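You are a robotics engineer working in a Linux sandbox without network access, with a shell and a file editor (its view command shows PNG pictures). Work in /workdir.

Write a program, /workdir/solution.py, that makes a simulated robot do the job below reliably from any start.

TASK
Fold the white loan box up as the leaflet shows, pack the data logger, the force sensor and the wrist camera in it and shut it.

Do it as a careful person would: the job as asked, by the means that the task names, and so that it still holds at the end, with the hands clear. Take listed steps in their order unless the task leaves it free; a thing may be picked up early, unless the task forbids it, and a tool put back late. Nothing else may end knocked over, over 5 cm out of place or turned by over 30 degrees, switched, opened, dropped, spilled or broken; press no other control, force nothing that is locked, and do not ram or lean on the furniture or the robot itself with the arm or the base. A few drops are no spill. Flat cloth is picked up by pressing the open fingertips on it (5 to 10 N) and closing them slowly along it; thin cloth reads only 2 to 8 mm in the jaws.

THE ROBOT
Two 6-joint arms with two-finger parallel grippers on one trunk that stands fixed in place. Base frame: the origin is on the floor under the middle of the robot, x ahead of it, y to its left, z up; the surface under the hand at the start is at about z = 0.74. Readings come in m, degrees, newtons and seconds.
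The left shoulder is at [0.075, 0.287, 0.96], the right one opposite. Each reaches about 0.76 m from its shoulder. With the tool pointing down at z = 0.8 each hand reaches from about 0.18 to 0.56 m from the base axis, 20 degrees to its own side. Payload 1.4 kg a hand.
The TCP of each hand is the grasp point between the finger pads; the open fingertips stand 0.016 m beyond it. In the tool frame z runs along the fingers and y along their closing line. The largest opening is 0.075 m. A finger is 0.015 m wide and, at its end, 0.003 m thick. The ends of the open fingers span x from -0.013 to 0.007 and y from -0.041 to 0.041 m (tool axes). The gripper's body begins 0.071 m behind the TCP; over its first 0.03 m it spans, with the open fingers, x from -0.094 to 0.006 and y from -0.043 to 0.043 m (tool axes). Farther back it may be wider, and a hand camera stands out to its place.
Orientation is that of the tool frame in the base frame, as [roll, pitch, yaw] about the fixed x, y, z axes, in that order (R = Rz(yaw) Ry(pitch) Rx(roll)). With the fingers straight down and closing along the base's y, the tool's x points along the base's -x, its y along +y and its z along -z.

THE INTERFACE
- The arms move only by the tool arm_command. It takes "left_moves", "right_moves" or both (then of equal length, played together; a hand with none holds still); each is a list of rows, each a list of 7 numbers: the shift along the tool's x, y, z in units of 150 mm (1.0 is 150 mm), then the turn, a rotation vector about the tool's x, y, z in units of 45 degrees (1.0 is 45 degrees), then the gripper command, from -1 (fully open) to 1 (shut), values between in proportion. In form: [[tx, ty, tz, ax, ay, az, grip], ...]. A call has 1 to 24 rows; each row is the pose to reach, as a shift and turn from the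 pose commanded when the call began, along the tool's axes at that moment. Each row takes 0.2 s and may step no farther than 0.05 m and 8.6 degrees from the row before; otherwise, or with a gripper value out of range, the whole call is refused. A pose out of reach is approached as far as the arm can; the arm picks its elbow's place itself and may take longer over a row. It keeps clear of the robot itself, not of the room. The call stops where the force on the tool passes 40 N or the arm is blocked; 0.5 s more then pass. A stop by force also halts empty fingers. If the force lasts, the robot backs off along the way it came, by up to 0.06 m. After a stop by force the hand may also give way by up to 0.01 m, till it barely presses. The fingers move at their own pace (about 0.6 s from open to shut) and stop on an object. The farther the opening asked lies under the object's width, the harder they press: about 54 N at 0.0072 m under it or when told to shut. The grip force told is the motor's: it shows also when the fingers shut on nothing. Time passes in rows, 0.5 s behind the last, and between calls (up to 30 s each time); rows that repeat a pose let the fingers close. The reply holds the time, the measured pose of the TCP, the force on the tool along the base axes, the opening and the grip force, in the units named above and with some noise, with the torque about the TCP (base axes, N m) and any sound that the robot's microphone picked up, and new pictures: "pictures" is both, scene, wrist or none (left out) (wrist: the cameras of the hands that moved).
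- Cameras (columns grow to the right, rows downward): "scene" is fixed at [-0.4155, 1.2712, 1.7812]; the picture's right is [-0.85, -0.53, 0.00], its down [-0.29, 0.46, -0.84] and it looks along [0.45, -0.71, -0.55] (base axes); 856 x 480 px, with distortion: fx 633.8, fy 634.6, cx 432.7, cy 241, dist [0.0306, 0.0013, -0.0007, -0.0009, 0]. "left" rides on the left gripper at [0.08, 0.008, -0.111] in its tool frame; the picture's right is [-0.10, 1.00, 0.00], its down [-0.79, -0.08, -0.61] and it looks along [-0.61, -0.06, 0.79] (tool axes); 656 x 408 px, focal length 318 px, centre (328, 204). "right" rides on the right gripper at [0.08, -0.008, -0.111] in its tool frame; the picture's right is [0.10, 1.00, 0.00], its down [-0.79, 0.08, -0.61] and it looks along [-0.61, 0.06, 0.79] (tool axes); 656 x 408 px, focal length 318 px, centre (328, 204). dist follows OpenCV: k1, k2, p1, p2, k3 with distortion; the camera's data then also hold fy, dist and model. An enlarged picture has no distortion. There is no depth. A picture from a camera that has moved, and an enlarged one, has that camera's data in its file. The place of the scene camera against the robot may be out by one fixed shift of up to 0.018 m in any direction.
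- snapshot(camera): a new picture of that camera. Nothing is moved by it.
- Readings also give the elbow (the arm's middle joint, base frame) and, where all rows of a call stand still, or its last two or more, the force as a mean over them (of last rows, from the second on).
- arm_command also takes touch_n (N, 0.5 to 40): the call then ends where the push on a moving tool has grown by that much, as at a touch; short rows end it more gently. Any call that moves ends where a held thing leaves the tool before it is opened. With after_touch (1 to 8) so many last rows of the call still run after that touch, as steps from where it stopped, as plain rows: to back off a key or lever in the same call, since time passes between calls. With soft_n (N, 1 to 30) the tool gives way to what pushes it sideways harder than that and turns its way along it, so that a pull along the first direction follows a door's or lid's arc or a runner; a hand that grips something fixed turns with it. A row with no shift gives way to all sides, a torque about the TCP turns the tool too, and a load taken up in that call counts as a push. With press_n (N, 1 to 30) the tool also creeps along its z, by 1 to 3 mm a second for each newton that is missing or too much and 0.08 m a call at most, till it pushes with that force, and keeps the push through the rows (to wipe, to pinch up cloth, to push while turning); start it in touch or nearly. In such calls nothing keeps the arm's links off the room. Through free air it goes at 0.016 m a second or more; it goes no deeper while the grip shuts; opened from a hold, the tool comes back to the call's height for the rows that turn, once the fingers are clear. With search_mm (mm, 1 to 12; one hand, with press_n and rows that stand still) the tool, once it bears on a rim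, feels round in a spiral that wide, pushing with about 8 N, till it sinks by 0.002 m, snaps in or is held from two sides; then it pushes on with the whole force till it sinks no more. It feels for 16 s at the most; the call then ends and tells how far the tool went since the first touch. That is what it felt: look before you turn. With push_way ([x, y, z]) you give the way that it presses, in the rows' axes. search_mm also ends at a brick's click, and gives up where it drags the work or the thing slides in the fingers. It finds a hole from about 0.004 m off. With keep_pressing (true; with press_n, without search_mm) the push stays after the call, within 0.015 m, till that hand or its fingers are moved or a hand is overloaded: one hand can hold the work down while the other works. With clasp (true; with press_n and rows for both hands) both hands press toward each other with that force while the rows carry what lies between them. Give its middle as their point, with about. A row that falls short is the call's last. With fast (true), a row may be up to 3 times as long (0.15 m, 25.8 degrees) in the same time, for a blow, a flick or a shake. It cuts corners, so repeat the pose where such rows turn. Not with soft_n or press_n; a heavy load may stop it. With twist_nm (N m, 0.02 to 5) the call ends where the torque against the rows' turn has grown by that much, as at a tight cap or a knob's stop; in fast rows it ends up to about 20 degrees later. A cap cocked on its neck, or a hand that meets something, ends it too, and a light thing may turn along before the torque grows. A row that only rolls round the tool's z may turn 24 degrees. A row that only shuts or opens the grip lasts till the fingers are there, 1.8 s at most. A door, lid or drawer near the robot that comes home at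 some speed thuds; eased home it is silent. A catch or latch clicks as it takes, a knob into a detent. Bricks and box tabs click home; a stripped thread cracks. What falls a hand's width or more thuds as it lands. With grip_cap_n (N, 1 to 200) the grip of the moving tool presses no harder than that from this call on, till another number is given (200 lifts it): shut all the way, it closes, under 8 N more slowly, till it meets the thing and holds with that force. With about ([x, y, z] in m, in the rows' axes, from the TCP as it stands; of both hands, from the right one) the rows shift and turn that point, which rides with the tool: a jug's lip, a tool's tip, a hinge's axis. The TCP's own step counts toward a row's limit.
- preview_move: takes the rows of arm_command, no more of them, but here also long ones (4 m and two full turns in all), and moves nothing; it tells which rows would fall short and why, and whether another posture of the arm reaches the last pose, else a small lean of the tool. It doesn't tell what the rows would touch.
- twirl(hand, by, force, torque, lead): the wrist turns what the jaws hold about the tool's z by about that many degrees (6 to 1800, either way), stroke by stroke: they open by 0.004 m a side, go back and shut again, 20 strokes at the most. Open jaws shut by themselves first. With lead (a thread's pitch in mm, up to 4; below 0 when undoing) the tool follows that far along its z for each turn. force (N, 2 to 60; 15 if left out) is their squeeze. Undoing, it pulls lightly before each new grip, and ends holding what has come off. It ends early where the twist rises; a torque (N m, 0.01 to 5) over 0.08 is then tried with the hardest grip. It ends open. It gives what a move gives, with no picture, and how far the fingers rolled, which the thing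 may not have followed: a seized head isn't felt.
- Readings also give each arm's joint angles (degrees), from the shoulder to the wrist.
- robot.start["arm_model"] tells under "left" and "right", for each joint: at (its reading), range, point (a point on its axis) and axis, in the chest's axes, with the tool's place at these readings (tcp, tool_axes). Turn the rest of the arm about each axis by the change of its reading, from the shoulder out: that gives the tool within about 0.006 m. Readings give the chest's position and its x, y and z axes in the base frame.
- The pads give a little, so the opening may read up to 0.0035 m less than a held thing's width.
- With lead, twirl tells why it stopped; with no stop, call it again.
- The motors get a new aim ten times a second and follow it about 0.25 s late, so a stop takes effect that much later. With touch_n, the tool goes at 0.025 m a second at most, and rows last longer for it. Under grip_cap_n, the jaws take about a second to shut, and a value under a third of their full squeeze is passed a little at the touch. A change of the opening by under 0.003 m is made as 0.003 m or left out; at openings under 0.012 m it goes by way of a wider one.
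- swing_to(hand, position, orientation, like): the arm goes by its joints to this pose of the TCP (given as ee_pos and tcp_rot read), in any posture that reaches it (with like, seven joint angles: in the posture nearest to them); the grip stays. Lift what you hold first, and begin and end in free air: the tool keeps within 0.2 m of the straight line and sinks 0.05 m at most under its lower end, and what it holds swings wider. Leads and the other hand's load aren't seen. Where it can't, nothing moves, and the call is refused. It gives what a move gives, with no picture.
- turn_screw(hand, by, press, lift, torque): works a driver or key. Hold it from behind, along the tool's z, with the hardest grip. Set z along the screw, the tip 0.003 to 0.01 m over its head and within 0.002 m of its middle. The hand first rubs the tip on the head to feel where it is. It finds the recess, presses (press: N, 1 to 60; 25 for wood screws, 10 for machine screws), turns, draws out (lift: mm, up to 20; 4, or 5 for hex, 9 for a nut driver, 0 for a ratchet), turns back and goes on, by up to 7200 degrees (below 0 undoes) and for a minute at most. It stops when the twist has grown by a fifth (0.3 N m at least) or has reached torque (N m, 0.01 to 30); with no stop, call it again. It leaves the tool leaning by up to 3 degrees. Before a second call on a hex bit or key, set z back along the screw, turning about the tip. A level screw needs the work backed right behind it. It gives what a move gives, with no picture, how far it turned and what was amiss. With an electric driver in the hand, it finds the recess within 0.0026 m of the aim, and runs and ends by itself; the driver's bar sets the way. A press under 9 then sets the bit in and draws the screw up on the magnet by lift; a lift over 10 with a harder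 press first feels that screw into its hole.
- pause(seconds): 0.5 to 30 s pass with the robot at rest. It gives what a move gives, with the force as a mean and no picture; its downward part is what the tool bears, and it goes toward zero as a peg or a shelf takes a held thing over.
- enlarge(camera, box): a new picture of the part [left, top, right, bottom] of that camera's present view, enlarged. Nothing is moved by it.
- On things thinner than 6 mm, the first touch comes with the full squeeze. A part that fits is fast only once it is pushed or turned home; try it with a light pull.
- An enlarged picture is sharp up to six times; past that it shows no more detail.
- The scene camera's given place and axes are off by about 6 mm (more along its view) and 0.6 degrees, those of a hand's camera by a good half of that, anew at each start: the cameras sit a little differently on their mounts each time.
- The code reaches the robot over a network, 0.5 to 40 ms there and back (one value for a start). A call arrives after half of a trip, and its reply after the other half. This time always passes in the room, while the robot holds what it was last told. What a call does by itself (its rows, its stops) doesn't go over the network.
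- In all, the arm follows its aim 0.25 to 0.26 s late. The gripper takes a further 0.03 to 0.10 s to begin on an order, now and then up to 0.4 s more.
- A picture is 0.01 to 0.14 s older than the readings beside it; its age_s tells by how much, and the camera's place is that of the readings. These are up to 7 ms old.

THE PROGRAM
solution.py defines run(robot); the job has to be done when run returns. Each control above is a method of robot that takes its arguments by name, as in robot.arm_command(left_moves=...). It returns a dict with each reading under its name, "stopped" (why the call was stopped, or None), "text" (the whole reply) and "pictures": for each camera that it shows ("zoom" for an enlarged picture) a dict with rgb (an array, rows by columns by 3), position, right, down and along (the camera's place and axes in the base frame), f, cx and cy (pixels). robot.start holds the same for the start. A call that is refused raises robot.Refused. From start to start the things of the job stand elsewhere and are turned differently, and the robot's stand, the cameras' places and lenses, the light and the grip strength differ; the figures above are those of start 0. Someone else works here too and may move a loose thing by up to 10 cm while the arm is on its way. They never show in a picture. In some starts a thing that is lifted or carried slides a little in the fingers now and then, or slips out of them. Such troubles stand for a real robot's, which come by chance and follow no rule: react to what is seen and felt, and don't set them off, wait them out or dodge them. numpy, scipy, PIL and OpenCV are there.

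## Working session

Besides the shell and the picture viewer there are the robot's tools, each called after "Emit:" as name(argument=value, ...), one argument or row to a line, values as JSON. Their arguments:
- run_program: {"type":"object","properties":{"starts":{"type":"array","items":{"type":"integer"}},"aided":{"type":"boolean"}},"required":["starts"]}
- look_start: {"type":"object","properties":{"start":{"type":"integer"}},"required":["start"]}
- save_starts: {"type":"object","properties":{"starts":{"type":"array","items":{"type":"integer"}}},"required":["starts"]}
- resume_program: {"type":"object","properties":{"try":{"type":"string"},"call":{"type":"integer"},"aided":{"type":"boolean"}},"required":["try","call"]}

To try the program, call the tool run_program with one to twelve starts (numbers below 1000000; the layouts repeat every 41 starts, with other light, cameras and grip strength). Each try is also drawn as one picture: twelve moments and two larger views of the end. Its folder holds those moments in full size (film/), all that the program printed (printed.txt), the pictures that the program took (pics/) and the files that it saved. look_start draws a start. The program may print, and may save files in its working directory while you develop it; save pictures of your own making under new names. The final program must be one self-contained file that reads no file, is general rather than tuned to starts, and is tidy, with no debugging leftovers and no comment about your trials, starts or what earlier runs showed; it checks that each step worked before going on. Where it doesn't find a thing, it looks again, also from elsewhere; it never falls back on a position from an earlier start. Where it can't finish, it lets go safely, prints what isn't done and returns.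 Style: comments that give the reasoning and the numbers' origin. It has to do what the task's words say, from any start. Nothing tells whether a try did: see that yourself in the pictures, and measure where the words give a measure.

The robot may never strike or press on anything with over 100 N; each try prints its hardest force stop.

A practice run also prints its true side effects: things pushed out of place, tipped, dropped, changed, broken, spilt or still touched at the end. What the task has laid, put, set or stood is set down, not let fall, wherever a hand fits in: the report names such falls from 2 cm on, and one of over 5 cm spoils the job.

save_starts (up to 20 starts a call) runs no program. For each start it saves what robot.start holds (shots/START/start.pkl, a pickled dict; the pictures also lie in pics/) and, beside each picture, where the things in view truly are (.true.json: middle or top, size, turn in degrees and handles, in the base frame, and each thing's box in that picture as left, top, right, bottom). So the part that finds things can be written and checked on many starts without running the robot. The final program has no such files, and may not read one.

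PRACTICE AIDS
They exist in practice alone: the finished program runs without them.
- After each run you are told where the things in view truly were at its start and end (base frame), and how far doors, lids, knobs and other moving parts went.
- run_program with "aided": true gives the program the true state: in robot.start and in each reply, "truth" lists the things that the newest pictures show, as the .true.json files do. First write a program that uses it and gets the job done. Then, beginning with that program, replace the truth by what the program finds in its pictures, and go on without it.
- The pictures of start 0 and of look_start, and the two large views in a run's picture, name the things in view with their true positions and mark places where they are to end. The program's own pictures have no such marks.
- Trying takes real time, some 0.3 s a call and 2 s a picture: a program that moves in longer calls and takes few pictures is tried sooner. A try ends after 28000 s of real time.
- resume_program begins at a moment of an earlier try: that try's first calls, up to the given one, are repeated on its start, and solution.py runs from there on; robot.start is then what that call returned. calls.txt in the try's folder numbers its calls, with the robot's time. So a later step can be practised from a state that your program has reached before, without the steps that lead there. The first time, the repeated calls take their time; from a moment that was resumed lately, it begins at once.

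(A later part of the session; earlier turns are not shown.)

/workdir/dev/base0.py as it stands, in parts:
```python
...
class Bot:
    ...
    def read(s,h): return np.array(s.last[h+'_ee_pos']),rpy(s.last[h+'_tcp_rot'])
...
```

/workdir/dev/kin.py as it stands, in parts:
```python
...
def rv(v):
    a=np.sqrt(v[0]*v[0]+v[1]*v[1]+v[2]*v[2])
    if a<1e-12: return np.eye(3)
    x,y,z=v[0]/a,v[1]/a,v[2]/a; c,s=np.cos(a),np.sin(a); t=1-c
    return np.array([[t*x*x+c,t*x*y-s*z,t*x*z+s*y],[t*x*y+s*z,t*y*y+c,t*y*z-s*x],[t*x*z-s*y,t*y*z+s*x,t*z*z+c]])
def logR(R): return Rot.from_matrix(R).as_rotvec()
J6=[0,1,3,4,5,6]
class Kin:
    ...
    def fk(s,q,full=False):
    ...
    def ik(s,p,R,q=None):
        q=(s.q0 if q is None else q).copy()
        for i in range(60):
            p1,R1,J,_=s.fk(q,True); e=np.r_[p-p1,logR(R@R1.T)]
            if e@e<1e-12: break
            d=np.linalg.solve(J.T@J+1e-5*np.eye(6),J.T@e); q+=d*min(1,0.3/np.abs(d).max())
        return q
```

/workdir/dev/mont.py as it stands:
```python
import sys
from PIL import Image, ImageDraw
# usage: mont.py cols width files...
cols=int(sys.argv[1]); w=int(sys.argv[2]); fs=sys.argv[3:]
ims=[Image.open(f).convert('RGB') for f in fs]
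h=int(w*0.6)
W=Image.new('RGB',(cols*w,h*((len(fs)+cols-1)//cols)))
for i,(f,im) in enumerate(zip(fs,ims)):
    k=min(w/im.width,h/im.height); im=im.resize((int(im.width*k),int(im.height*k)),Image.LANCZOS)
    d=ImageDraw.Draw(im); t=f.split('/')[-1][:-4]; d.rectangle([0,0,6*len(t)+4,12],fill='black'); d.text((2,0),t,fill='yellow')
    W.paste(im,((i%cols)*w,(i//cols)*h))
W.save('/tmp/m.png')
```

Emit:
run_program(
  starts=[24,23,4],
  aided=true,
)

```text
start 24: the program ran to its end; ended at 273 s after 72 calls; force stops 0; side effects: none; picture: runs/006_start24/film.png
truly, at the start (base frame, m): white loan box middle [0.386, 0.074, 0.741], turned 7.0 degrees; data logger middle [0.372, -0.218, 0.75], turned 169.0 degrees; white loan box inside top [0.386, 0.076, 0.743], turned 7.0 degrees; force sensor middle [0.615, -0.121, 0.75], turned -94.0 degrees; wrist camera middle [0.385, -0.136, 0.75], turned 97.0 degrees; white loan box left side middle [0.275, 0.061, 0.741], turned to -0.0 degrees (shut 90.0, open 0.0); white loan box left back ear middle [0.264, 0.166, 0.741], turned to 0.0 degrees (shut 90.0, open 0.0); white loan box back wall middle [0.374, 0.18, 0.741], turned to 0.0 degrees (shut 90.0, open 0.0); white loan box left front ear middle [0.288, -0.045, 0.741], turned to -0.0 degrees (shut 90.0, open 0.0); white loan box front wall middle [0.398, -0.032, 0.741], turned to -0.0 degrees (shut 90.0, open 0.0); white loan box wall top middle [0.401, -0.059, 0.741], turned to -0.0 degrees (shut 90.0, open 0.0); white loan box right side middle [0.496, 0.087, 0.741], turned to -0.0 degrees (shut 90.0, open 0.0); white loan box left lid wing middle [0.262, 0.272, 0.741], turned to 0.0 degrees (shut 90.0, open 0.0); white loan box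 inner wall middle [0.404, -0.086, 0.741], turned to -0.0 degrees (shut 90.0, open 0.0); white loan box right back ear middle [0.484, 0.192, 0.741], turned to 0.0 degrees (shut 90.0, open 0.0); white loan box lid middle [0.362, 0.28, 0.741], turned to 0.0 degrees (shut 90.0, open 0.0)
truly, at the end (base frame, m): white loan box middle [0.386, 0.074, 0.741], turned 7.0 degrees; data logger middle [0.372, -0.218, 0.75], turned 169.0 degrees; white loan box inside top [0.386, 0.076, 0.743], turned 7.0 degrees; force sensor middle [0.615, -0.121, 0.75], turned -94.0 degrees; wrist camera middle [0.385, -0.136, 0.75], turned 97.0 degrees; white loan box left front ear middle [0.288, -0.045, 0.741], turned to -0.0 degrees (shut 90.0, open 0.0); white loan box wall top middle [0.401, -0.059, 0.741], turned to -0.0 degrees (shut 90.0, open 0.0); white loan box front wall middle [0.398, -0.032, 0.741], turned to -0.0 degrees (shut 90.0, open 0.0); white loan box inner wall middle [0.404, -0.086, 0.741], turned to -0.0 degrees (shut 90.0, open 0.0); white loan box left side middle [0.275, 0.061, 0.741], turned to -0.0 degrees (shut 90.0, open 0.0); white loan box right front ear middle [0.508, -0.02, 0.742], turned to -0.0 degrees (shut 90.0, open 0.0); white loan box lid flap middle [0.351, 0.376, 0.741], turned to 0.0 degrees (shut 90.0, open 0.0); white loan box right side middle [0.496, 0.087, 0.741], turned to -0.0 degrees (shut 90.0, open 0.0); white loan box left back ear middle [0.264, 0.166, 0.741], turned to 0.0 degrees (shut 90.0, open 0.0); white loan box lid middle [0.362, 0.28, 0.741], turned to 0.0 degrees (shut 90.0, open 0.0); white loan box back wall middle [0.374, 0.18, 0.741], turned to 0.0 degrees (shut 90.0, open 0.0)
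truly, parts that move: white loan box left side turns from 90 (shut) to 0 (open) degrees: -0 at the start, -0 to -0 on the way, -0 at the end; white loan box left back ear turns from 90 (shut) to 0 (open) degrees: 0 at the start, 0 to 0 on the way, 0 at the end; white loan box back wall turns from 90 (shut) to 0 (open) degrees: 0 at the start, 0 to 0 on the way, 0 at the end; white loan box left front ear turns from 90 (shut) to 0 (open) degrees: -0 at the start, -0 to -0 on the way, -0 at the end; white loan box front wall turns from 90 (shut) to 0 (open) degrees: -0 at the start, -0 to -0 on the way, -0 at the end; white loan box wall top turns from 90 (shut) to 0 (open) degrees: -0 at the start, -0 to -0 on the way, -0 at the end; white loan box right side turns from 90 (shut) to 0 (open) degrees: -0 at the start, -0 to -0 on the way, -0 at the end; white loan box left lid wing turns from 90 (shut) to 0 (open) degrees: 0 at the start, 0 to 0 on the way, 0 at the end

start 23: the program ran to its end; ended at 277 s after 73 calls; force stops 0; side effects: none; picture: runs/006_start23/film.png
truly, at the start (base frame, m): white loan box middle [0.402, 0.118, 0.741], turned 7.0 degrees; data logger middle [0.292, -0.13, 0.75], turned -66.0 degrees; white loan box inside top [0.402, 0.12, 0.743], turned 7.0 degrees; force sensor middle [0.478, -0.267, 0.75], turned 37.0 degrees; wrist camera middle [0.465, -0.187, 0.75], turned -157.0 degrees; white loan box inner wall middle [0.421, -0.042, 0.741], turned to 0.0 degrees (shut 90.0, open 0.0); white loan box left side middle [0.292, 0.105, 0.741], turned to 0.0 degrees (shut 90.0, open 0.0); white loan box wall top middle [0.418, -0.015, 0.741], turned to -0.0 degrees (shut 90.0, open 0.0); white loan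 box left front ear middle [0.304, -0.001, 0.741], turned to -0.0 degrees (shut 90.0, open 0.0); white loan box left back ear middle [0.28, 0.21, 0.741], turned to 0.0 degrees (shut 90.0, open 0.0); white loan box front wall middle [0.415, 0.013, 0.741], turned to -0.0 degrees (shut 90.0, open 0.0); white loan box back wall middle [0.39, 0.224, 0.741], turned to -0.0 degrees (shut 90.0, open 0.0); white loan box left lid wing middle [0.278, 0.315, 0.741], turned to 0.0 degrees (shut 90.0, open 0.0); white loan box right front ear middle [0.525, 0.024, 0.741], turned to -0.0 degrees (shut 90.0, open 0.0); white loan box lid middle [0.378, 0.324, 0.741], turned to 0.0 degrees (shut 90.0, open 0.0); white loan box right side middle [0.513, 0.131, 0.741], turned to 0.0 degrees (shut 90.0, open 0.0)
truly, at the end (base frame, m): white loan box middle [0.402, 0.118, 0.741], turned 7.0 degrees; data logger middle [0.292, -0.13, 0.75], turned -66.0 degrees; white loan box inside top [0.402, 0.12, 0.743], turned 7.0 degrees; force sensor middle [0.478, -0.267, 0.75], turned 37.0 degrees; wrist camera middle [0.465, -0.187, 0.75], turned -157.0 degrees; white loan box left front ear middle [0.304, -0.001, 0.741], turned to -0.0 degrees (shut 90.0, open 0.0); white loan box left side middle [0.292, 0.105, 0.741], turned to 0.0 degrees (shut 90.0, open 0.0); white loan box front wall middle [0.415, 0.013, 0.741], turned to -0.0 degrees (shut 90.0, open 0.0); white loan box wall top middle [0.418, -0.015, 0.741], turned to -0.0 degrees (shut 90.0, open 0.0); white loan box inner wall middle [0.421, -0.042, 0.741], turned to 0.0 degrees (shut 90.0, open 0.0); white loan box left back ear middle [0.28, 0.21, 0.741], turned to 0.0 degrees (shut 90.0, open 0.0); white loan box back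 wall middle [0.39, 0.224, 0.741], turned to -0.0 degrees (shut 90.0, open 0.0); white loan box right front ear middle [0.525, 0.024, 0.741], turned to -0.0 degrees (shut 90.0, open 0.0); white loan box right side middle [0.513, 0.131, 0.741], turned to 0.0 degrees (shut 90.0, open 0.0); white loan box lid flap middle [0.367, 0.42, 0.741], turned to 0.0 degrees (shut 90.0, open 0.0); white loan box lid middle [0.378, 0.324, 0.741], turned to 0.0 degrees (shut 90.0, open 0.0)
truly, parts that move: white loan box inner wall turns from 90 (shut) to 0 (open) degrees: 0 at the start, 0 to 0 on the way, 0 at the end; white loan box left side turns from 90 (shut) to 0 (open) degrees: 0 at the start, 0 to 0 on the way, 0 at the end; white loan box wall top turns from 90 (shut) to 0 (open) degrees: -0 at the start, -0 to -0 on the way, -0 at the end; white loan box left front ear turns from 90 (shut) to 0 (open) degrees: -0 at the start, -0 to -0 on the way, -0 at the end; white loan box left back ear turns from 90 (shut) to 0 (open) degrees: 0 at the start, 0 to 0 on the way, 0 at the end; white loan box front wall turns from 90 (shut) to 0 (open) degrees: -0 at the start, -0 to -0 on the way, -0 at the end; white loan box back wall turns from 90 (shut) to 0 (open) degrees: -0 at the start, -0 to -0 on the way, -0 at the end; white loan box left lid wing turns from 90 (shut) to 0 (open) degrees: 0 at the start, 0 to 0 on the way, 0 at the end

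start 4: the program ran to its end; ended at 288 s after 76 calls; force stops 0; side effects: none; picture: runs/006_start4/film.png
truly, at the start (base frame, m): white loan box middle [0.369, 0.035, 0.741], turned 4.0 degrees; data logger middle [0.492, -0.329, 0.75], turned -32.0 degrees; white loan box inside top [0.369, 0.036, 0.743], turned 4.0 degrees; force sensor middle [0.393, -0.226, 0.75], turned -33.0 degrees; wrist camera middle [0.626, -0.217, 0.75], turned 170.0 degrees; white loan box back wall middle [0.362, 0.141, 0.741], turned to -0.0 degrees (shut 90.0, open 0.0); white loan box left side middle [0.258, 0.028, 0.741], turned to 0.0 degrees (shut 90.0, open 0.0); white loan box left back ear middle [0.252, 0.133, 0.741], turned to 0.0 degrees (shut 90.0, open 0.0); white loan box front wall middle [0.376, -0.071, 0.741], turned to -0.0 degrees (shut 90.0, open 0.0); white loan box right side middle [0.48, 0.042, 0.741], turned to 0.0 degrees (shut 90.0, open 0.0); white loan box left front ear middle [0.265, -0.079, 0.741], turned to -0.0 degrees (shut 90.0, open 0.0); white loan box right back ear middle [0.473, 0.147, 0.741], turned to 0.0 degrees (shut 90.0, open 0.0); white loan box lid middle [0.356, 0.242, 0.741], turned to 0.0 degrees (shut 90.0, open 0.0); white loan box wall top middle [0.377, -0.099, 0.741], turned to -0.0 degrees (shut 90.0, open 0.0); white loan box left lid wing middle [0.255, 0.238, 0.741], turned to 0.0 degrees (shut 90.0, open 0.0); white loan box inner wall middle [0.379, -0.127, 0.741], turned to 0.0 degrees (shut 90.0, open 0.0)
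truly, at the end (base frame, m): white loan box middle [0.369, 0.035, 0.741], turned 4.0 degrees; data logger middle [0.492, -0.329, 0.75], turned -32.0 degrees; white loan box inside top [0.369, 0.036, 0.743], turned 4.0 degrees; force sensor middle [0.393, -0.226, 0.75], turned -33.0 degrees; wrist camera middle [0.626, -0.217, 0.75], turned 170.0 degrees; white loan box front wall middle [0.376, -0.071, 0.741], turned to -0.0 degrees (shut 90.0, open 0.0); white loan box left side middle [0.258, 0.028, 0.741], turned to 0.0 degrees (shut 90.0, open 0.0); white loan box wall top middle [0.377, -0.099, 0.741], turned to -0.0 degrees (shut 90.0, open 0.0); white loan box left front ear middle [0.265, -0.079, 0.741], turned to -0.0 degrees (shut 90.0, open 0.0); white loan box inner wall middle [0.379, -0.127, 0.741], turned to 0.0 degrees (shut 90.0, open 0.0); white loan box back wall middle [0.362, 0.141, 0.741], turned to -0.0 degrees (shut 90.0, open 0.0); white loan box right side middle [0.48, 0.042, 0.741], turned to 0.0 degrees (shut 90.0, open 0.0); white loan box right front ear middle [0.486, -0.066, 0.741], turned to -0.0 degrees (shut 90.0, open 0.0); white loan box left back ear middle [0.252, 0.133, 0.741], turned to 0.0 degrees (shut 90.0, open 0.0); white loan box right back ear middle [0.473, 0.147, 0.741], turned to 0.0 degrees (shut 90.0, open 0.0); white loan box lid flap middle [0.35, 0.338, 0.741], turned to 0.0 degrees (shut 90.0, open 0.0)
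truly, parts that move: white loan box back wall turns from 90 (shut) to 0 (open) degrees: -0 at the start, -0 to -0 on the way, -0 at the end; white loan box left side turns from 90 (shut) to 0 (open) degrees: 0 at the start, 0 to 0 on the way, 0 at the end; white loan box left back ear turns from 90 (shut) to 0 (open) degrees: 0 at the start, 0 to 0 on the way, 0 at the end; white loan box front wall turns from 90 (shut) to 0 (open) degrees: -0 at the start, -0 to -0 on the way, -0 at the end; white loan box right side turns from 90 (shut) to 0 (open) degrees: 0 at the start, 0 to 0 on the way, 0 at the end; white loan box left front ear turns from 90 (shut) to 0 (open) degrees: -0 at the start, -0 to -0 on the way, -0 at the end; white loan box right back ear turns from 90 (shut) to 0 (open) degrees: 0 at the start, 0 to 0 on the way, 0 at the end; white loan box lid turns from 90 (shut) to 0 (open) degrees: 0 at the start, 0 to 0 on the way, 0 at the end
```

```bash
cd /workdir; cat > dev/vis0.py <<'E'
import cv2
from scipy.ndimage import map_coordinates
HALF=np.array([(0,-182.6),(30.3,-182.6),(31.8,-185.6),(63.7,-185.6),(65,-182.6),(81,-182.6),(84,-131.6),(88,-131.4),(88,-84),(89.8,-84),(89.8,-136.8),(124,-136.8),(133.8,-117.2),(133.8,-79),(135.7,-79),(135.7,78.5),(134,78.5),(134,114.8),(124.5,134.2),(90,134.2),(90,80),(87,80),(87,130.7),(83.2,131),(84,136.8),(96.5,142.8),(106.3,152.2),(115.3,165.5),(123.7,182),(123.8,261.4),(83.5,276.3),(83.2,283.3),(77.8,283.3),(65.8,324.3),(0,324.3)])/1000
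def outline(step=.006):
    P=[];N=[]
    slot=np.array([(29.4,-76.4),(29.4,-71.9),(65.8,-71.9),(65.8,-76.4),(29.4,-76.4)])/1000
    for C in (HALF,):
        for a,b in zip(C[:-1],C[1:]):
            L=np.linalg.norm(b-a)
            if L<.01 or (.086<a[0]<.091 and .086<b[0]<.091): continue
            n=int(L/step); d=(b-a)/L
            for k in range(n):
                p=a+(b-a)*(k+.5)/n
                for sg in(1,-1): P.append([sg*p[0],p[1],.0028]);N.append([sg*d[1],-d[0],0])
    return np.array(P),np.array(N)
OP,ON=outline()
def camof(c):
    R=Rot.from_matrix(np.c_[c['right'],c['down'],c['along']]).as_matrix()
    return np.array(c['position'],float),R,(c['f'],c['cx']-.5,c['cy']-.5)
def proj(p,R,K,P):
    X=(P-p)@R; z=np.maximum(X[...,2:],1e-3)
    return K[0]*X[...,:2]/z+K[1:]
def samp(im,uv): return map_coordinates(im,[uv[...,1],uv[...,0]],order=1,mode='constant',cval=np.nan)
def fit_flat(rgb,p,R,K,o,yaw,coarse=True):
    B=rv([0,0,yaw]);P=OP@B.T+[o[0],o[1],.74];N=ON@B.T
    f=cv2.GaussianBlur(rgb.astype('f4'),(0,0),.8);red=f[...,0]
    green=((f[...,1]>f[...,0]*1.12)&(f[...,1]>45)).astype('f4'); white=((f.min(2)>120)&(f.min(2)>.8*f.max(2))&(green==0)).astype('f4')
    if coarse:
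        g=cv2.GaussianBlur(green,(0,0),2);w=cv2.GaussianBlur(white,(0,0),2);best=-1e9
        piv=p+R@[0,0,.137]
        for a in np.arange(-8,8.1,1.6):
          for b in np.arange(-8,8.1,1.6):
            for c in np.arange(-8,8.1,2):
                Q=rv(R@np.radians([a,b,c]));p1=piv+Q@(p-piv)
                i=proj(p1,Q@R,K,P-.006*N);e=proj(p1,Q@R,K,P+.008*N)
                s=np.nansum(samp(w,i)*samp(g,e))
                if s>best:best=s;bb=(p1,Q@R)
        p,R=bb
    for rng in(14,10,7,4,3,3):
        uv=proj(p,R,K,P);T=proj(p,R,K,P+.001*np.cross(N,[0,0,1]))-uv;n=np.c_[T[:,1],-T[:,0]];n/=np.linalg.norm(n,axis=1)[:,None]+1e-12
        n*=np.sign(np.sum(n*(proj(p,R,K,P+.001*N)-uv),1))[:,None]
        t=np.arange(-rng-1,rng+1.1,.5);S=uv[:,None]+t[None,:,None]*n[:,None]
        G=np.nan_to_num((samp(red,S-n[:,None])-samp(red,S+n[:,None]))*samp(white,S-3*n[:,None])*np.maximum(samp(green,S+4*n[:,None]),samp(green,S+8*n[:,None])))
        k=G[:,1:-1].argmax(1)+1;r=np.arange(len(k));ok=G[r,k]>20
        d=t[k]+.25*(G[r,k+1]-G[r,k-1])/(2*G[r,k]-G[r,k-1]-G[r,k+1]+1e-6);tg=uv+n*d[:,None]
        if ok.sum()<20: return None
        for it in range(4):
            def res(x): return np.sum((proj(p+x[:3],rv(x[3:])@R,K,P[ok])-tg[ok])*n[ok],1)
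            e=res(np.zeros(6));J=np.array([(res(np.eye(6)[j]*1e-5)-e)/1e-5 for j in range(6)]).T
            w=1/(1+(e/(rng/5))**2);H=J.T@(J*w[:,None])+np.diag([1e3]*3+[50]*3)
            x=-np.linalg.solve(H,J.T@(w*e));p=p+x[:3];R=rv(x[3:])@R
    return p,R,(np.abs(e)<1).sum(),np.median(np.abs(e)),H
E
cat > dev/cal1.py <<'E'
import sys,pickle,glob
for f in('kin','vis0'): exec(open(f'/workdir/dev/{f}.py').read())
np.set_printoptions(precision=1,suppress=True,linewidth=200)
poses=pickle.load(open('/workdir/dev/trueposes.pkl','rb'));D={}
for s in(24,23,4):
    d=f'/workdir/runs/006_start{s}';L=pickle.load(open(d+'/log.pkl','rb'))
    for h in('left','right'):
        K=Kin(L[0][1]['arm_model'][h]);fs=sorted(glob.glob(f'{d}/pics/*_{h}.png'))[1:];out=[]
        for f,(t,r,c) in zip(fs,[l for l in L[1:] if h in l[1]['pictures']]):
            p,R,KK=camof(r['pictures'][h]);o=fit_flat(cv2.imread(f)[...,::-1],p,R,KK,*poses[s])
            if o is None: continue
            Q=o[1]@R.T;tp=np.array(r[h+'_ee_pos']);q=np.radians(r[h+'_joint angles'])[J6];qc=K.ik(*c[h],q)
            out.append(dict(q=q,qc=qc,p=p,R=R,fit=o,tp=tp,tR=Rot.from_euler('xyz',r[h+'_tcp_rot'],degrees=True).as_matrix(),F=np.r_[r[h+'_contact_force'],r[h+'_ft_torque']]))
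            if s==24 and h=='left':print(f[-13:-9],o[2],round(o[3],2),'cam',(o[0]-p)*1000,'tcp',(o[0]+Q@(tp-p)-tp)*1000,'rot',np.degrees(logR(Q)),np.degrees(q).round(),np.degrees(q-qc))
        D[s,h]=(L[0][1]['arm_model'][h],out)
pickle.dump(D,open('/workdir/dev/cal1.pkl','wb'))
E
time python3 dev/cal1.py
```

```text
real	0m16.913s
user	0m16.659s
sys	0m0.348s
```

```bash
cd /workdir; python3 -c "
import pickle
D=pickle.load(open('dev/cal1.pkl','rb'))
for k,v in D.items(): print(k,[int(o['fit'][2]) for o in v[1]])"; python3 dev/mont.py 4 400 $(ls runs/006_start24/pics/*left.png | head -4) $(ls runs/006_start24/pics/*right.png | tail -2) $(ls runs/006_start23/pics/*left.png | tail -2) $(ls runs/006_start4/pics/*left.png | tail -2) $(ls runs/006_start4/pics/*right.png | tail -2)
```

```text
(24, 'left') []
(24, 'right') [23, 98, 113, 124, 121, 93, 63, 68, 70, 46, 70, 99, 32, 65, 98, 77, 78, 69, 107, 36, 51, 89]
(23, 'left') [75, 105, 115, 71, 96, 123, 94, 90, 99, 40, 70, 93, 106, 72, 79, 57, 63, 48, 85, 67, 81, 76]
(23, 'right') [121, 89, 134, 201, 126, 92, 87, 101, 128, 105, 96, 88, 86, 141, 95, 179, 124, 102, 108, 114, 106]
(4, 'left') [115, 115, 87, 107, 107, 89, 118, 48, 79, 113, 102, 69, 81, 58, 63, 38, 91, 84, 83, 72, 68, 139]
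(4, 'right') [43, 95, 127, 204, 86, 126, 65, 95, 110, 103, 148, 157, 106, 110, 116, 115, 136, 114, 70, 159, 82]
```

View /tmp/m.png

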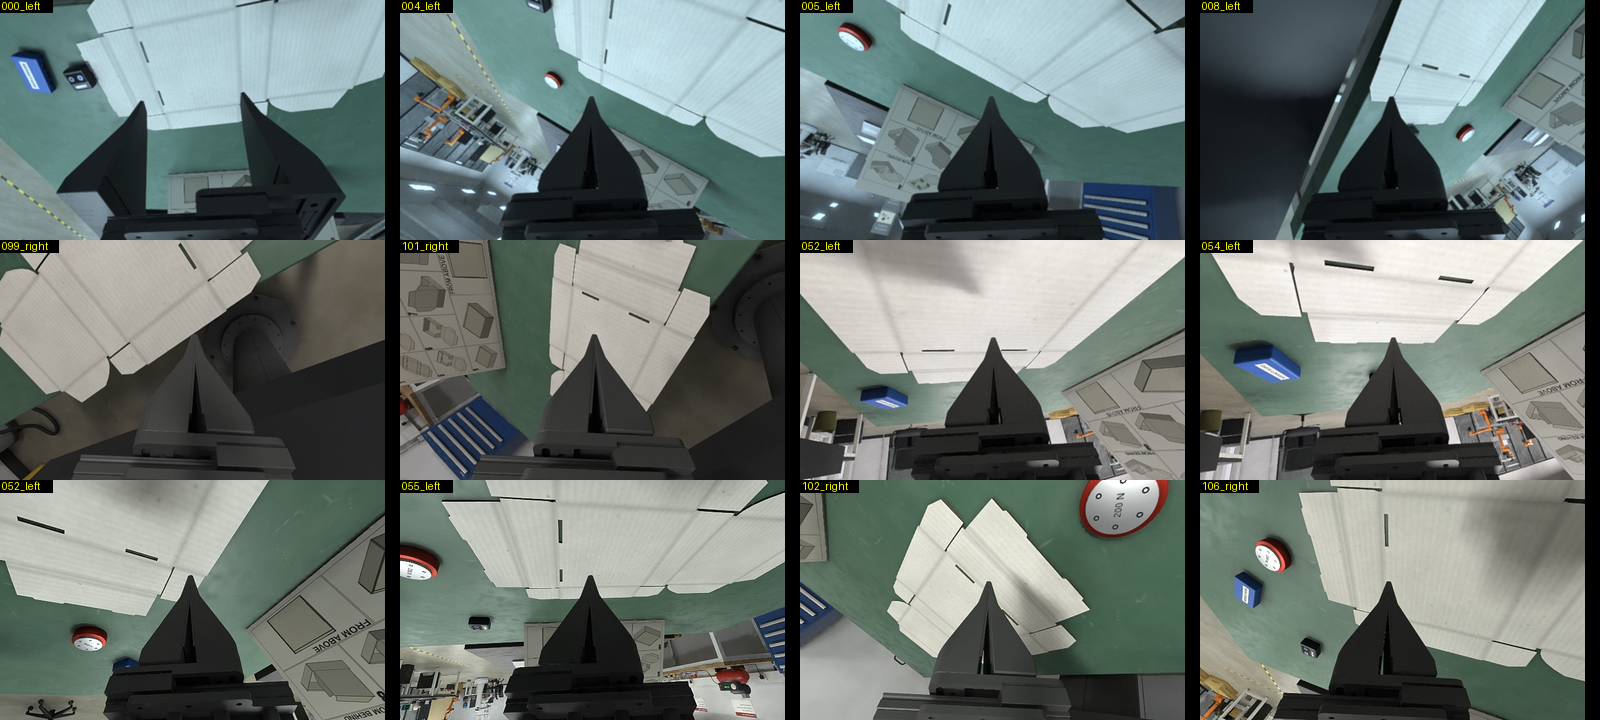

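```bash
cd /workdir; cat > dev/cal2.py <<'E'
import sys,pickle,glob
exec(open('/workdir/dev/kin.py').read())
from scipy.optimize import least_squares
np.set_printoptions(precision=2,suppress=True,linewidth=200)
D=pickle.load(open('/workdir/dev/cal1.pkl','rb'))
for o in D[23,'right'][1][:8]:
    f=o['fit'];Q=f[1]@o['R'].T;print('tcp',(f[0]+Q@(o['tp']-o['p'])-o['tp'])*1000,'rot',np.degrees(logR(Q)),np.degrees(o['q']).round())
def grav(K,q):
    p,R,J,P=K.fk(q,True);A=J[3:].T
    ms=[(1,(P[1]+P[2])/2,1.3),(2,(P[2]+P[3])/2,.9),(3,P[4],.45),(4,P[5],.38),(5,p+R@[-.044,0,-.095],.7)]
    return np.array([sum(A[j]@np.cross(c-P[j],[0,0,-9.81*m]) for i,c,m in ms if i>=j) for j in range(6)])
for key,(m,O) in D.items():
    O=[o for o in O if o['fit'][2]>60]
    if not O: continue
    K=Kin(m)
    for o in O:
        o['q']=K.ik(o['tp'],o['tR'],o['q']);o['g']=grav(K,o['q']);o['s']=np.sign(o['qc']-o['q'])
        C=np.linalg.inv(o['fit'][4])*1.0+np.diag([.0003**2]*3+[.001**2]*3);o['L']=np.linalg.cholesky(np.linalg.inv(C)).T
    def res(x,raw=False):
        r=[]
        for o in O:
            p,R=K.fk(o['q']+x[:6]+x[18:24]*o['g']+x[24:30]*o['s']+x[30:36]*np.tanh(o['g']/.05)+x[36:42]*(o['q']-K.q0))
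            B=rv(x[15:18]);p=K.pt[0]+B@(p-K.pt[0])+x[12:15];R=B@R
            cp=p+R@(o['tR'].T@(o['p']-o['tp'])+x[6:9]);cR=R@rv(x[9:12])@o['tR'].T@o['R']
            e=np.r_[cp-o['fit'][0],logR(cR@o['fit'][1].T)]
            r.append(np.r_[(e[:3]+np.cross(e[3:],p-cp))*1000,np.degrees(e[3:])] if raw else o['L']@e)
        return np.array(r) if raw else np.r_[np.ravel(r),x/sig]
    print(key,len(O))
    for name,on in(('off',[]),('base',[12]),('sag',[18]),('dir',[24]),('play',[30]),('gain',[36]),('sag+play',[18,30]),('all',[12,18,24,30,36])):
        sig=np.full(42,1e-7);sig[:6]=.05;sig[6:9]=.004;sig[9:12]=.008
        for k in on:sig[k:k+6]=.01
        s=least_squares(res,np.zeros(42),x_scale=sig,loss='soft_l1',max_nfev=12)
        print('  ',name,round(s.cost),np.median(np.abs(res(s.x,True)),0))
        if name in('all',):
            x=s.x;print('     off',np.degrees(x[:6]),'cam',x[6:9]*1000,np.degrees(x[9:12]),'base',x[12:15]*1000,np.degrees(x[15:18]));print('     sag',np.degrees(x[18:24]),'dir',np.degrees(x[24:30]),'play',np.degrees(x[30:36]),'gain%',x[36:]*100)
    print('   dead',np.degrees(np.median([np.abs(o['qc']-o['q']) for o in O],0)),'mean',np.degrees(np.mean([o['qc']-o['q'] for o in O],0)))
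E
time python3 dev/cal2.py
```

```text
tcp [ 13.61 -14.79  -5.96] rot [-3.86  0.77 -1.61] [ 64.  27. 100.  30. 109. -20.]
tcp [  7.25 -12.54 -10.02] rot [-3.38  2.15 -1.22] [44. 42. 77. 39. 95. 25.]
tcp [ 11.75 -15.1  -16.5 ] rot [-3.59  1.69 -1.57] [ 53.   6. 127.  14.  92.  69.]
tcp [  7.94 -11.82  -8.7 ] rot [-3.81  1.79 -1.38] [ 49.   8. 118.  32.  84.  32.]
tcp [  9.59 -13.93 -12.25] rot [-3.52  2.18 -0.87] [46. 40. 71. 44. 78. 34.]
tcp [ 15.17 -16.59  -6.71] rot [-3.56  1.11 -1.39] [ 60.  55.  63.  43. 118.  16.]
tcp [ 13.4  -16.53  -8.91] rot [-4.28  0.83 -1.83] [ 63.  50.  71.  39. 100. -36.]
tcp [ 13.45 -15.21 -13.17] rot [-3.86  1.1  -1.65] [ 65.  39. 108.  -2. 102. -81.]
(24, 'right') 17
   off 154 [2.08 2.11 1.54 0.22 0.35 0.27]
   base 105 [1.47 1.38 0.96 0.19 0.25 0.35]
   sag 140 [2.36 1.87 1.2  0.18 0.36 0.22]
   dir 141 [2.37 2.24 0.97 0.21 0.29 0.33]
   play 155 [2.38 1.54 1.09 0.23 0.35 0.25]
   gain 108 [1.76 1.6  1.19 0.15 0.44 0.27]
   sag+play 139 [2.28 1.82 1.18 0.16 0.33 0.24]
   all 60 [1.59 1.6  0.94 0.16 0.18 0.39]
     off [ 0.63 -0.12 -0.11 -1.16  1.05 -2.27] cam [-6.74 -0.89  4.33] [-0.46  0.02 -0.02] base [-1.72  5.14 -1.9 ] [-0.33 -0.57  0.03]
     sag [-0.    0.04  0.07  0.13  0.01  0.  ] dir [-0.02 -0.02 -0.01  0.01 -0.04  0.01] play [-0.   -0.   -0.    0.2   0.04  0.  ] gain% [-1.51 -0.32 -0.2  -0.28 -0.02 -0.08]
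   dead [1.25 2.69 1.83 0.69 0.96 2.73] mean [-0.89 -1.37  2.71 -5.81 -2.62  7.02]
(23, 'left') 19
   off 110 [0.62 1.34 0.83 0.22 0.24 0.13]
   base 86 [0.47 0.71 0.42 0.13 0.16 0.15]
   sag 94 [0.54 0.98 0.8  0.17 0.23 0.15]
   dir 83 [0.48 0.77 0.86 0.16 0.2  0.15]
   play 105 [0.59 1.27 0.76 0.17 0.22 0.15]
   gain 83 [0.77 0.79 0.52 0.18 0.24 0.1 ]
   sag+play 94 [0.53 0.98 0.81 0.17 0.23 0.16]
   all 35 [0.56 0.4  0.41 0.06 0.11 0.07]
     off [-0.51  0.35  1.02 -1.37 -1.55 -3.78] cam [ 2.34 -1.82 -1.85] [-0.18 -0.03  0.12] base [ 1.32 -1.17 -0.11] [ 0.11 -0.83  0.02]
     sag [ 0.   -0.03  0.03  0.2   0.23  0.  ] dir [-0.16 -0.04 -0.02 -0.05 -0.09 -0.08] play [-0.    0.01  0.04  0.07  0.05  0.  ] gain% [ 0.12 -0.13 -0.94 -1.01 -0.53  0.08]
   dead [0.32 1.08 0.76 0.66 0.69 0.59] mean [ 0.01 -0.01 -0.15  0.02 -0.07  0.14]
(23, 'right') 21
   off 282 [1.28 2.4  1.08 0.23 0.19 0.24]
   base 161 [0.78 1.95 0.81 0.13 0.12 0.24]
   sag 280 [1.5  2.81 1.51 0.12 0.18 0.23]
   dir 248 [0.88 2.76 1.23 0.2  0.16 0.26]
   play 258 [1.19 1.96 0.96 0.21 0.19 0.25]
   gain 203 [0.72 2.1  0.91 0.2  0.15 0.19]
   sag+play 277 [1.02 2.85 1.2  0.33 0.13 0.24]
   all 136 [0.8  1.68 0.8  0.19 0.21 0.21]
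     off [-0.5   0.9  -0.15  2.67  1.07  0.51] cam [-0.71 -1.88  0.62] [0.04 0.17 0.07] base [11.96  4.89  2.79] [-0.07 -0.08 -0.02]
     sag [ 0.   -0.    0.08  0.17 -0.02 -0.  ] dir [-0.14 -0.05  0.02  0.08 -0.07  0.07] play [-0.    0.04 -0.01  0.15  0.04 -0.  ] gain% [-0.33 -0.07  0.01 -0.2   0.04 -0.16]
   dead [0.38 1.57 1.03 1.05 0.95 0.76] mean [-1.34 -1.52  0.56 -1.76 -2.15  6.55]
(4, 'left') 19
   off 126 [0.51 1.12 0.8  0.18 0.19 0.12]
   base 91 [0.67 0.86 0.64 0.17 0.13 0.15]
   sag 107 [0.61 0.7  0.75 0.14 0.17 0.13]
   dir 115 [0.49 0.99 0.88 0.17 0.2  0.1 ]
   play 116 [0.56 1.06 0.98 0.1  0.16 0.11]
   gain 100 [0.5  1.   0.8  0.16 0.08 0.07]
   sag+play 104 [0.68 0.89 0.74 0.1  0.15 0.11]
   all 54 [0.65 0.66 0.54 0.13 0.14 0.07]
     off [-0.12  0.54  0.49 -0.03 -0.76  0.41] cam [ 0.34  1.11 -1.85] [ 0.29 -0.38 -0.03] base [ 3.15  1.68 -2.39] [ 0.14 -0.91  0.01]
     sag [ 0.   -0.03  0.07  0.09  0.12 -0.  ] dir [-0.1  -0.05 -0.02 -0.03 -0.09  0.01] play [-0.    0.02  0.02  0.14  0.09 -0.01] gain% [-0.48 -0.14 -0.84 -0.92 -0.32 -0.04]
   dead [0.4  1.31 1.01 0.82 0.72 0.54] mean [ 0.55  0.63 -1.62  1.68  0.42 -0.52]
(4, 'right') 20
   off 380 [1.85 3.95 1.35 0.18 0.37 0.2 ]
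   base 128 [0.67 1.29 0.93 0.12 0.17 0.14]
   sag 304 [1.23 2.77 1.1  0.39 0.28 0.2 ]
   dir 344 [1.42 3.76 1.11 0.22 0.39 0.23]
   play 317 [1.63 4.05 1.94 0.32 0.23 0.19]
   gain 276 [1.31 2.47 1.26 0.3  0.21 0.26]
   sag+play 258 [1.2  2.9  1.18 0.36 0.25 0.24]
   all 190 [0.88 2.37 0.84 0.13 0.22 0.17]
     off [-0.63  0.85  0.18  1.97  0.67  3.21] cam [1.83 2.04 0.81] [-0.06  0.15  0.02] base [ 7.85  1.43 -0.42] [-0.08 -0.1  -0.02]
     sag [ 0.   -0.05  0.04  0.05 -0.04 -0.  ] dir [-0.03 -0.02 -0.11  0.02  0.07 -0.06] play [ 0.    0.03  0.01  0.26 -0.11 -0.  ] gain% [-0.14 -0.09 -0.07 -0.06  0.1  -0.13]
   dead [2.59 4.15 3.87 2.29 2.75 6.8 ] mean [ 2.32  4.12 -3.9  -1.04 -1.38 -4.34]
real	0m47.794s
user	1m26.019s
sys	0m0.036s
```

```bash
cd /workdir; cat > /tmp/a.py <<'E'
import sys,pickle;sys.path.insert(0,'/workdir/dev')
from kin import *
np.set_printoptions(precision=1,suppress=True,linewidth=200)
for s in(4,24,23):
  L=pickle.load(open(f'/workdir/runs/006_start{s}/log.pkl','rb'))
  for i,(t,r,c) in enumerate(L[1:]):
    ex=[l for l in r['text'].split('\n') if not l.startswith(('clock','left_','right_','chest','left joints allow','right joints allow'))]
    if ex or r['stopped']:
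        h=t or 'left'
        print(s,i,t,r['stopped'],ex,(r[h+'_ee_pos']-c[h][0])*1000,r[h+'_joint angles'])
E
python3 /tmp/a.py | cut -c1-400 | head -20
```

```text
4 27 left None ["left hand out of reach, approached as far as the arm can: row 22 (row 22: the arm would meet the robot's body; short by 0.008 m and 5.0 degrees)"] [ 5.4 -3.8 -1.4] [69.4, 50.9, 0.0, 83.4, 66.7, 108.0, -41.1]
4 39 right None ["right hand out of reach, approached as far as the arm can: row 5 (row 5: the arm would meet the robot's body; short by 0.004 m and 1.0 degrees)"] [ 14.8 -20.3  20.2] [72.6, 45.9, 0.0, 84.5, 50.2, 112.0, -54.8]
4 66 right None ["right hand out of reach, approached as far as the arm can: row 6 (row 6: the arm would meet the robot's body; short by 0.005 m and 6.0 degrees)"] [  2.  -33.7  -0.2] [58.0, 13.7, 0.0, 135.0, 6.6, 104.4, 47.5]
24 38 right None ["right hand out of reach, approached as far as the arm can: row 9 (row 9: the arm would meet the robot's body; short by 0.008 m and 3.0 degrees)"] [ 2.7 -8.4  9.6] [74.7, 56.6, 0.0, 67.7, 56.0, 113.5, -60.6]
24 59 right None ["right hand out of reach, approached as far as the arm can: row 2 (row 2: the arm would meet the robot's body; short by 0.005 m and 5.0 degrees)"] [  7.2 -42.6  -7.3] [60.7, 26.4, 0.0, 116.7, 17.9, 106.6, 24.1]
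24 62 right None ["right hand out of reach, approached as far as the arm can: row 8 (row 8: the arm would meet the robot's body; short by 0.003 m and 3.0 degrees)"] [-40.  -37.4 -42.5] [80.3, 53.9, 0.0, 66.4, 61.0, 120.4, -16.7]
24 63 right None ['right hand out of reach, approached as far as the arm can: row 18 (row 18: joint 4 at its end (1 is at the shoulder); short by 0.004 m and 1.0 degrees)'] [-29.9  -1.7   5.5] [48.6, 77.8, 0.0, 17.7, 87.0, 110.2, 30.1]
24 67 right None ['right hand out of reach, approached as far as the arm can: row 19 (row 19: joint 4 at its end (1 is at the shoulder); short by 0.005 m and 3.0 degrees)'] [-16.3 -31.5  -1.3] [54.5, 68.2, 0.0, 37.2, 86.7, 105.8, 10.5]
23 61 right None ["right hand out of reach, approached as far as the arm can: row 4 (row 4: the arm would meet the robot's body; short by 0.003 m and 3.0 degrees)"] [  4.1 -29.1 -12.7] [62.3, 35.5, 0.0, 103.2, 20.8, 106.1, 29.3]
23 63 right None ["right hand out of reach, approached as far as the arm can: row 8 (row 8: the arm would meet the robot's body; short by 0.004 m and 3.0 degrees)"] [-33.6 -17.3 -45.4] [79.4, 59.6, 0.0, 55.6, 53.1, 121.1, -20.3]
```

```bash
cd /workdir
cat > /tmp/a.py <<'E'
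src=open('/workdir/dev/cal2.py').read()
src=src.replace("for name,on in(('off',[]),('base',[12]),('sag',[18]),('dir',[24]),('play',[30]),('gain',[36]),('sag+play',[18,30]),('all',[12,18,24,30,36])):","for name,on in(('base',[12]),):")
src=src.replace("if name in('all',):","OUT[key]=s.x[:18].round(5).tolist()\n        if 0:")
OUT={}
exec(src.replace("[:8]","[:0]"))
open('/workdir/dev/calconst.py','w').write('CAL='+repr(OUT)+'\n')
E
python3 /tmp/a.py >/dev/null
cat > dev/ctl0.py <<'E'
import json,pickle,time
np.set_printoptions(precision=1,suppress=True,linewidth=200)
DOWN=np.diag([1.,-1.,-1.])
def rz(a): return rv([0,0,np.radians(a)])
def rpy(a): return Rot.from_euler('xyz',a,degrees=True).as_matrix()
def ori(az,lu=0,lv=0):
    "camera side toward az; body leans toward (lu,lv) degrees"
    return rv(np.radians([-lv,lu,0]))@rz(az)@DOWN
TIP=np.array([0,0,.016])
DEAD=np.radians([.3,1.3,.95,.8,.7,.6]); KP=np.array([80,80,80,40,10,10.])
LOG=[]
class Arm:
    def __init__(s,h,st,cal):
        s.h=h;s.K=Kin(st['arm_model'][h]);s.cal=np.array(cal);s.off=np.zeros(6);s.g=-1;s.F=np.zeros(3)
        s.q=s.K.q0.copy();s.sync(st)
    def readq(s,r): return s.K.ik(np.array(r[s.h+'_ee_pos']),rpy(r[s.h+'_tcp_rot']),np.radians(r[s.h+'_joint angles'])[J6])
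    def sync(s,r): s.q=s.readq(r);s.cmd=s.K.fk(s.q);s.off*=0;s.qc=s.q
    def true(s,q):
        p,R=s.K.fk(q+s.cal[:6]);B=rv(s.cal[15:18]);return s.K.pt[0]+B@(p+R@TIP-s.K.pt[0])+s.cal[12:15],B@R
    def inv(s,p,R,q):
        B=rv(s.cal[15:18]);R=B.T@R;p=B.T@(p-s.cal[12:15]-s.K.pt[0])+s.K.pt[0]-R@TIP
        return s.K.ik(p,R,q+s.cal[:6])-s.cal[:6]
class Bot:
    def __init__(s,robot,st):
        s.r=robot;s.last=robot.start;s.A={h[0]:Arm(h,robot.start,CAL[st,h]) for h in('left','right')}
        s.T={};s.upd(robot.start);s.frame();LOG.append(('start',dict(robot.start),None))
    def upd(s,r):
        s.seen={t['name'].replace('white loan box','').strip():t for t in r['truth']};s.T.update(s.seen)
    def frame(s):
        s.o=np.r_[s.T['']['centre'][:2],.74];s.B=rz(s.T['']['yaw'])
    def go(s,step=12,turn=7,hold=0,tag='',say=True,**ways):
        "ways: l=[(p_mm,R,grip,F),...]; None keeps"
        kw={k:ways.pop(k) for k in list(ways) if k not in'lr'}
        st={};rows={k:[] for k in ways}
        for k in ways:
            a=s.A[k];st[k]=(*a.true(a.q),a.g,a.F)
        for i in range(max(len(w) for w in ways.values())):
            en={};n=1
            for k,w in ways.items():
                w=(tuple(w[i])+(None,)*4)[:4] if i<len(w) else (None,)*4
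                en[k]=(st[k][0] if w[0] is None else s.o+s.B@np.array(w[0])/1000,st[k][1] if w[1] is None else s.B@w[1],st[k][2] if w[2] is None else w[2],st[k][3] if w[3] is None else s.B@np.array(w[3],float))
                n=max(n,int(np.ceil(np.linalg.norm(en[k][0]-st[k][0])*1000/step)),int(np.ceil(np.degrees(np.linalg.norm(logR(en[k][1]@st[k][1].T)))/turn)),int(np.linalg.norm(en[k][3]-st[k][3])/4))
            for k in ways:
                a=s.A[k];(p0,R0,g0,F0),(p1,R1,g1,F1)=st[k],en[k]
                for j in range(1,n+1):
                    t=j/n;q=a.inv(p0+(p1-p0)*t,rv(logR(R1@R0.T)*t)@R0,a.q)
                    a.off=np.clip(a.off+5*(q-a.q),-DEAD,DEAD);a.q=q;a.g=g0+(g1-g0)*t;a.F=F0+(F1-F0)*t
                    rows[k].append((q+a.off+a.K.fk(q,True)[2][:3].T@a.F/KP,a.g))
            st=en
        out={k:[] for k in ways}
        for i in range(len(rows[k])+hold):
            n=1
            for k in ways:
                a=s.A[k];q=rows[k][min(i,len(rows[k])-1)][0];(p0,R0),(p1,R1)=a.K.fk(a.qc),a.K.fk(q)
                n=max(n,int(np.ceil(np.linalg.norm(p1-p0)/.047)),int(np.ceil(np.degrees(np.linalg.norm(logR(R1@R0.T)))/8.4)))
            for k in ways:
                a=s.A[k];q,g=rows[k][min(i,len(rows[k])-1)]
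                out[k]+=[(*a.K.fk(a.qc+(q-a.qc)*j/n),g) for j in range(1,n+1)];a.qc=q
        N=len(out[k]);pics=kw.pop('pictures',None)
        for i in range(0,N,24):
            arg={}
            for k,P in out.items():
                a=s.A[k];p0,R0=a.cmd
                arg[a.h+'_moves']=[[float(x) for x in (*(R0.T@(p-p0)/.15),*(np.degrees(logR(R0.T@R))/45),g)] for p,R,g in P[i:i+24]];a.cmd=P[i:i+24][-1][:2]
            if pics and i+24>=N:arg['pictures']=pics
            r=s.last=s.r.arm_command(**arg,**kw);s.upd(r);LOG.append((tag,dict(r),{k:(a.q,a.qc) for k,a in s.A.items()}))
            ex=[l for l in r['text'].split('\n') if not l.startswith(('clock','left_','right_','chest','left joints allow','right joints allow'))]
            if ex:print('  !!',tag,ex)
            if r['stopped'] or 'out of reach' in r['text']:
                s.say(tag,ways);raise Halt()
        if say:s.say(tag,ways)
    def where(s,k):
        a=s.A[k];return s.B.T@(a.true(a.readq(s.last))[0]-s.o)*1000
    def say(s,tag,ks=''):
        t='%s t%.0f'%(tag,s.last['clock'])
        for k in ks:
            a=s.A[k];t+=' %s%s e%s F%s'%(k,s.where(k),s.where(k)-s.B.T@(a.true(a.q)[0]-s.o)*1000,s.B.T@s.last[a.h+'_contact_force'])
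        b=s.T[''];t+=' | box%s %.0f/%.0f '%(s.B.T@(b['centre']-s.o)*1000,b['yaw'],b['tilt'])
        t+=' '.join('%s=%.0f'%(''.join(w[0] for w in n.split()),v['now']) for n,v in sorted(s.seen.items()) if abs(v.get('now',0))>.6)
        print(' '.join(t.split()))
    def wait(s,t): s.last=s.r.pause(seconds=t);s.upd(s.last);s.say('wait')
    def zoom(s,P=(0,0,30),half=.15):
        c=SCENE or s.r.start['pictures']['scene']; d=s.o+s.B@np.array(P)/1000-c['position']; z=d@c['along']
        u=c['cx']+c['f']*(d@c['right'])/z; v=c['cy']+c['f']*(d@c['down'])/z; w=c['f']*half/z
        r=s.r.enlarge(camera='scene',box=[int(max(u-w*1.78,0)),int(max(v-w,0)),int(min(u+w*1.78,856)),int(min(v+w,480))]);s.upd(r)
        LOG.append(('zoom',dict(r),None))
SCENE=None
class Halt(Exception):pass
def run(robot):
    try: main(robot)
    except Halt: print('halted')
    finally:
        for t,r,c in LOG: r['pictures']={k:{a:b for a,b in v.items() if a!='rgb'} for k,v in r.get('pictures',{}).items()}
        pickle.dump(LOG,open('log.pkl','wb'))
def cs(a): return np.cos(np.radians(a)),np.sin(np.radians(a))
E
cat > dev/e3.py <<'E'
def main(robot):
    b=Bot(robot,4)
    RL=ori(180,0,25);RR=ori(-90,-15,-10)
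    b.go(l=[((10,110,80),RL,1)],r=[((-145,-30,100),RR,1)],step=30,tag='over')
    b.go(l=[((10,110,10),)],r=[((-145,-30,10),)],tag='near',hold=2)
    b.go(l=[((10,110,3),),(None,None,None,(0,0,-12))],r=[((-145,-30,0),),(None,None,None,(0,0,-2))],step=4,tag='press',hold=2)
    b.go(r=[((-138,-30,0),),(None,None,None,(3,0,-1))],step=3,tag='edge',hold=1,pictures='wrist');b.zoom()
    def P(a,r=52): c,s=cs(a);return (-86.5-r*c,-30,1+r*s)
    for a in(5,10,20,30):
        b.go(r=[(P(a),None,None,(3,0,0))],step=3,tag='up%d'%a)
    b.zoom()
    b.go(r=[((-120,-30,20),None,None,(0,0,0))],step=4,tag='under')
    for u in(-105,-92,-85,-78):
        b.go(r=[((u,-30,25),)],step=6,tag='push%d'%u)
        b.go(r=[((-135,-30,15),)],step=10,tag='back')
    b.zoom()
    b.wait(5);b.wait(20)
    for u,z in((-65,30),(-55,20),(-50,10)):
        b.go(r=[((-85,-30,35),),((u,-30,z),)],step=8,tag='push%d'%u)
        b.go(r=[((-85,-30,40),),((-135,-30,25),)],step=10,tag='back')
        b.wait(5)
    b.wait(25)
    b.zoom()
E
cat > dev/mk.sh <<'E'
cd /workdir; cat dev/kin.py dev/calconst.py dev/ctl0.py dev/$1.py > solution.py
E
sh dev/mk.sh e3
```

```text
(no output)
```

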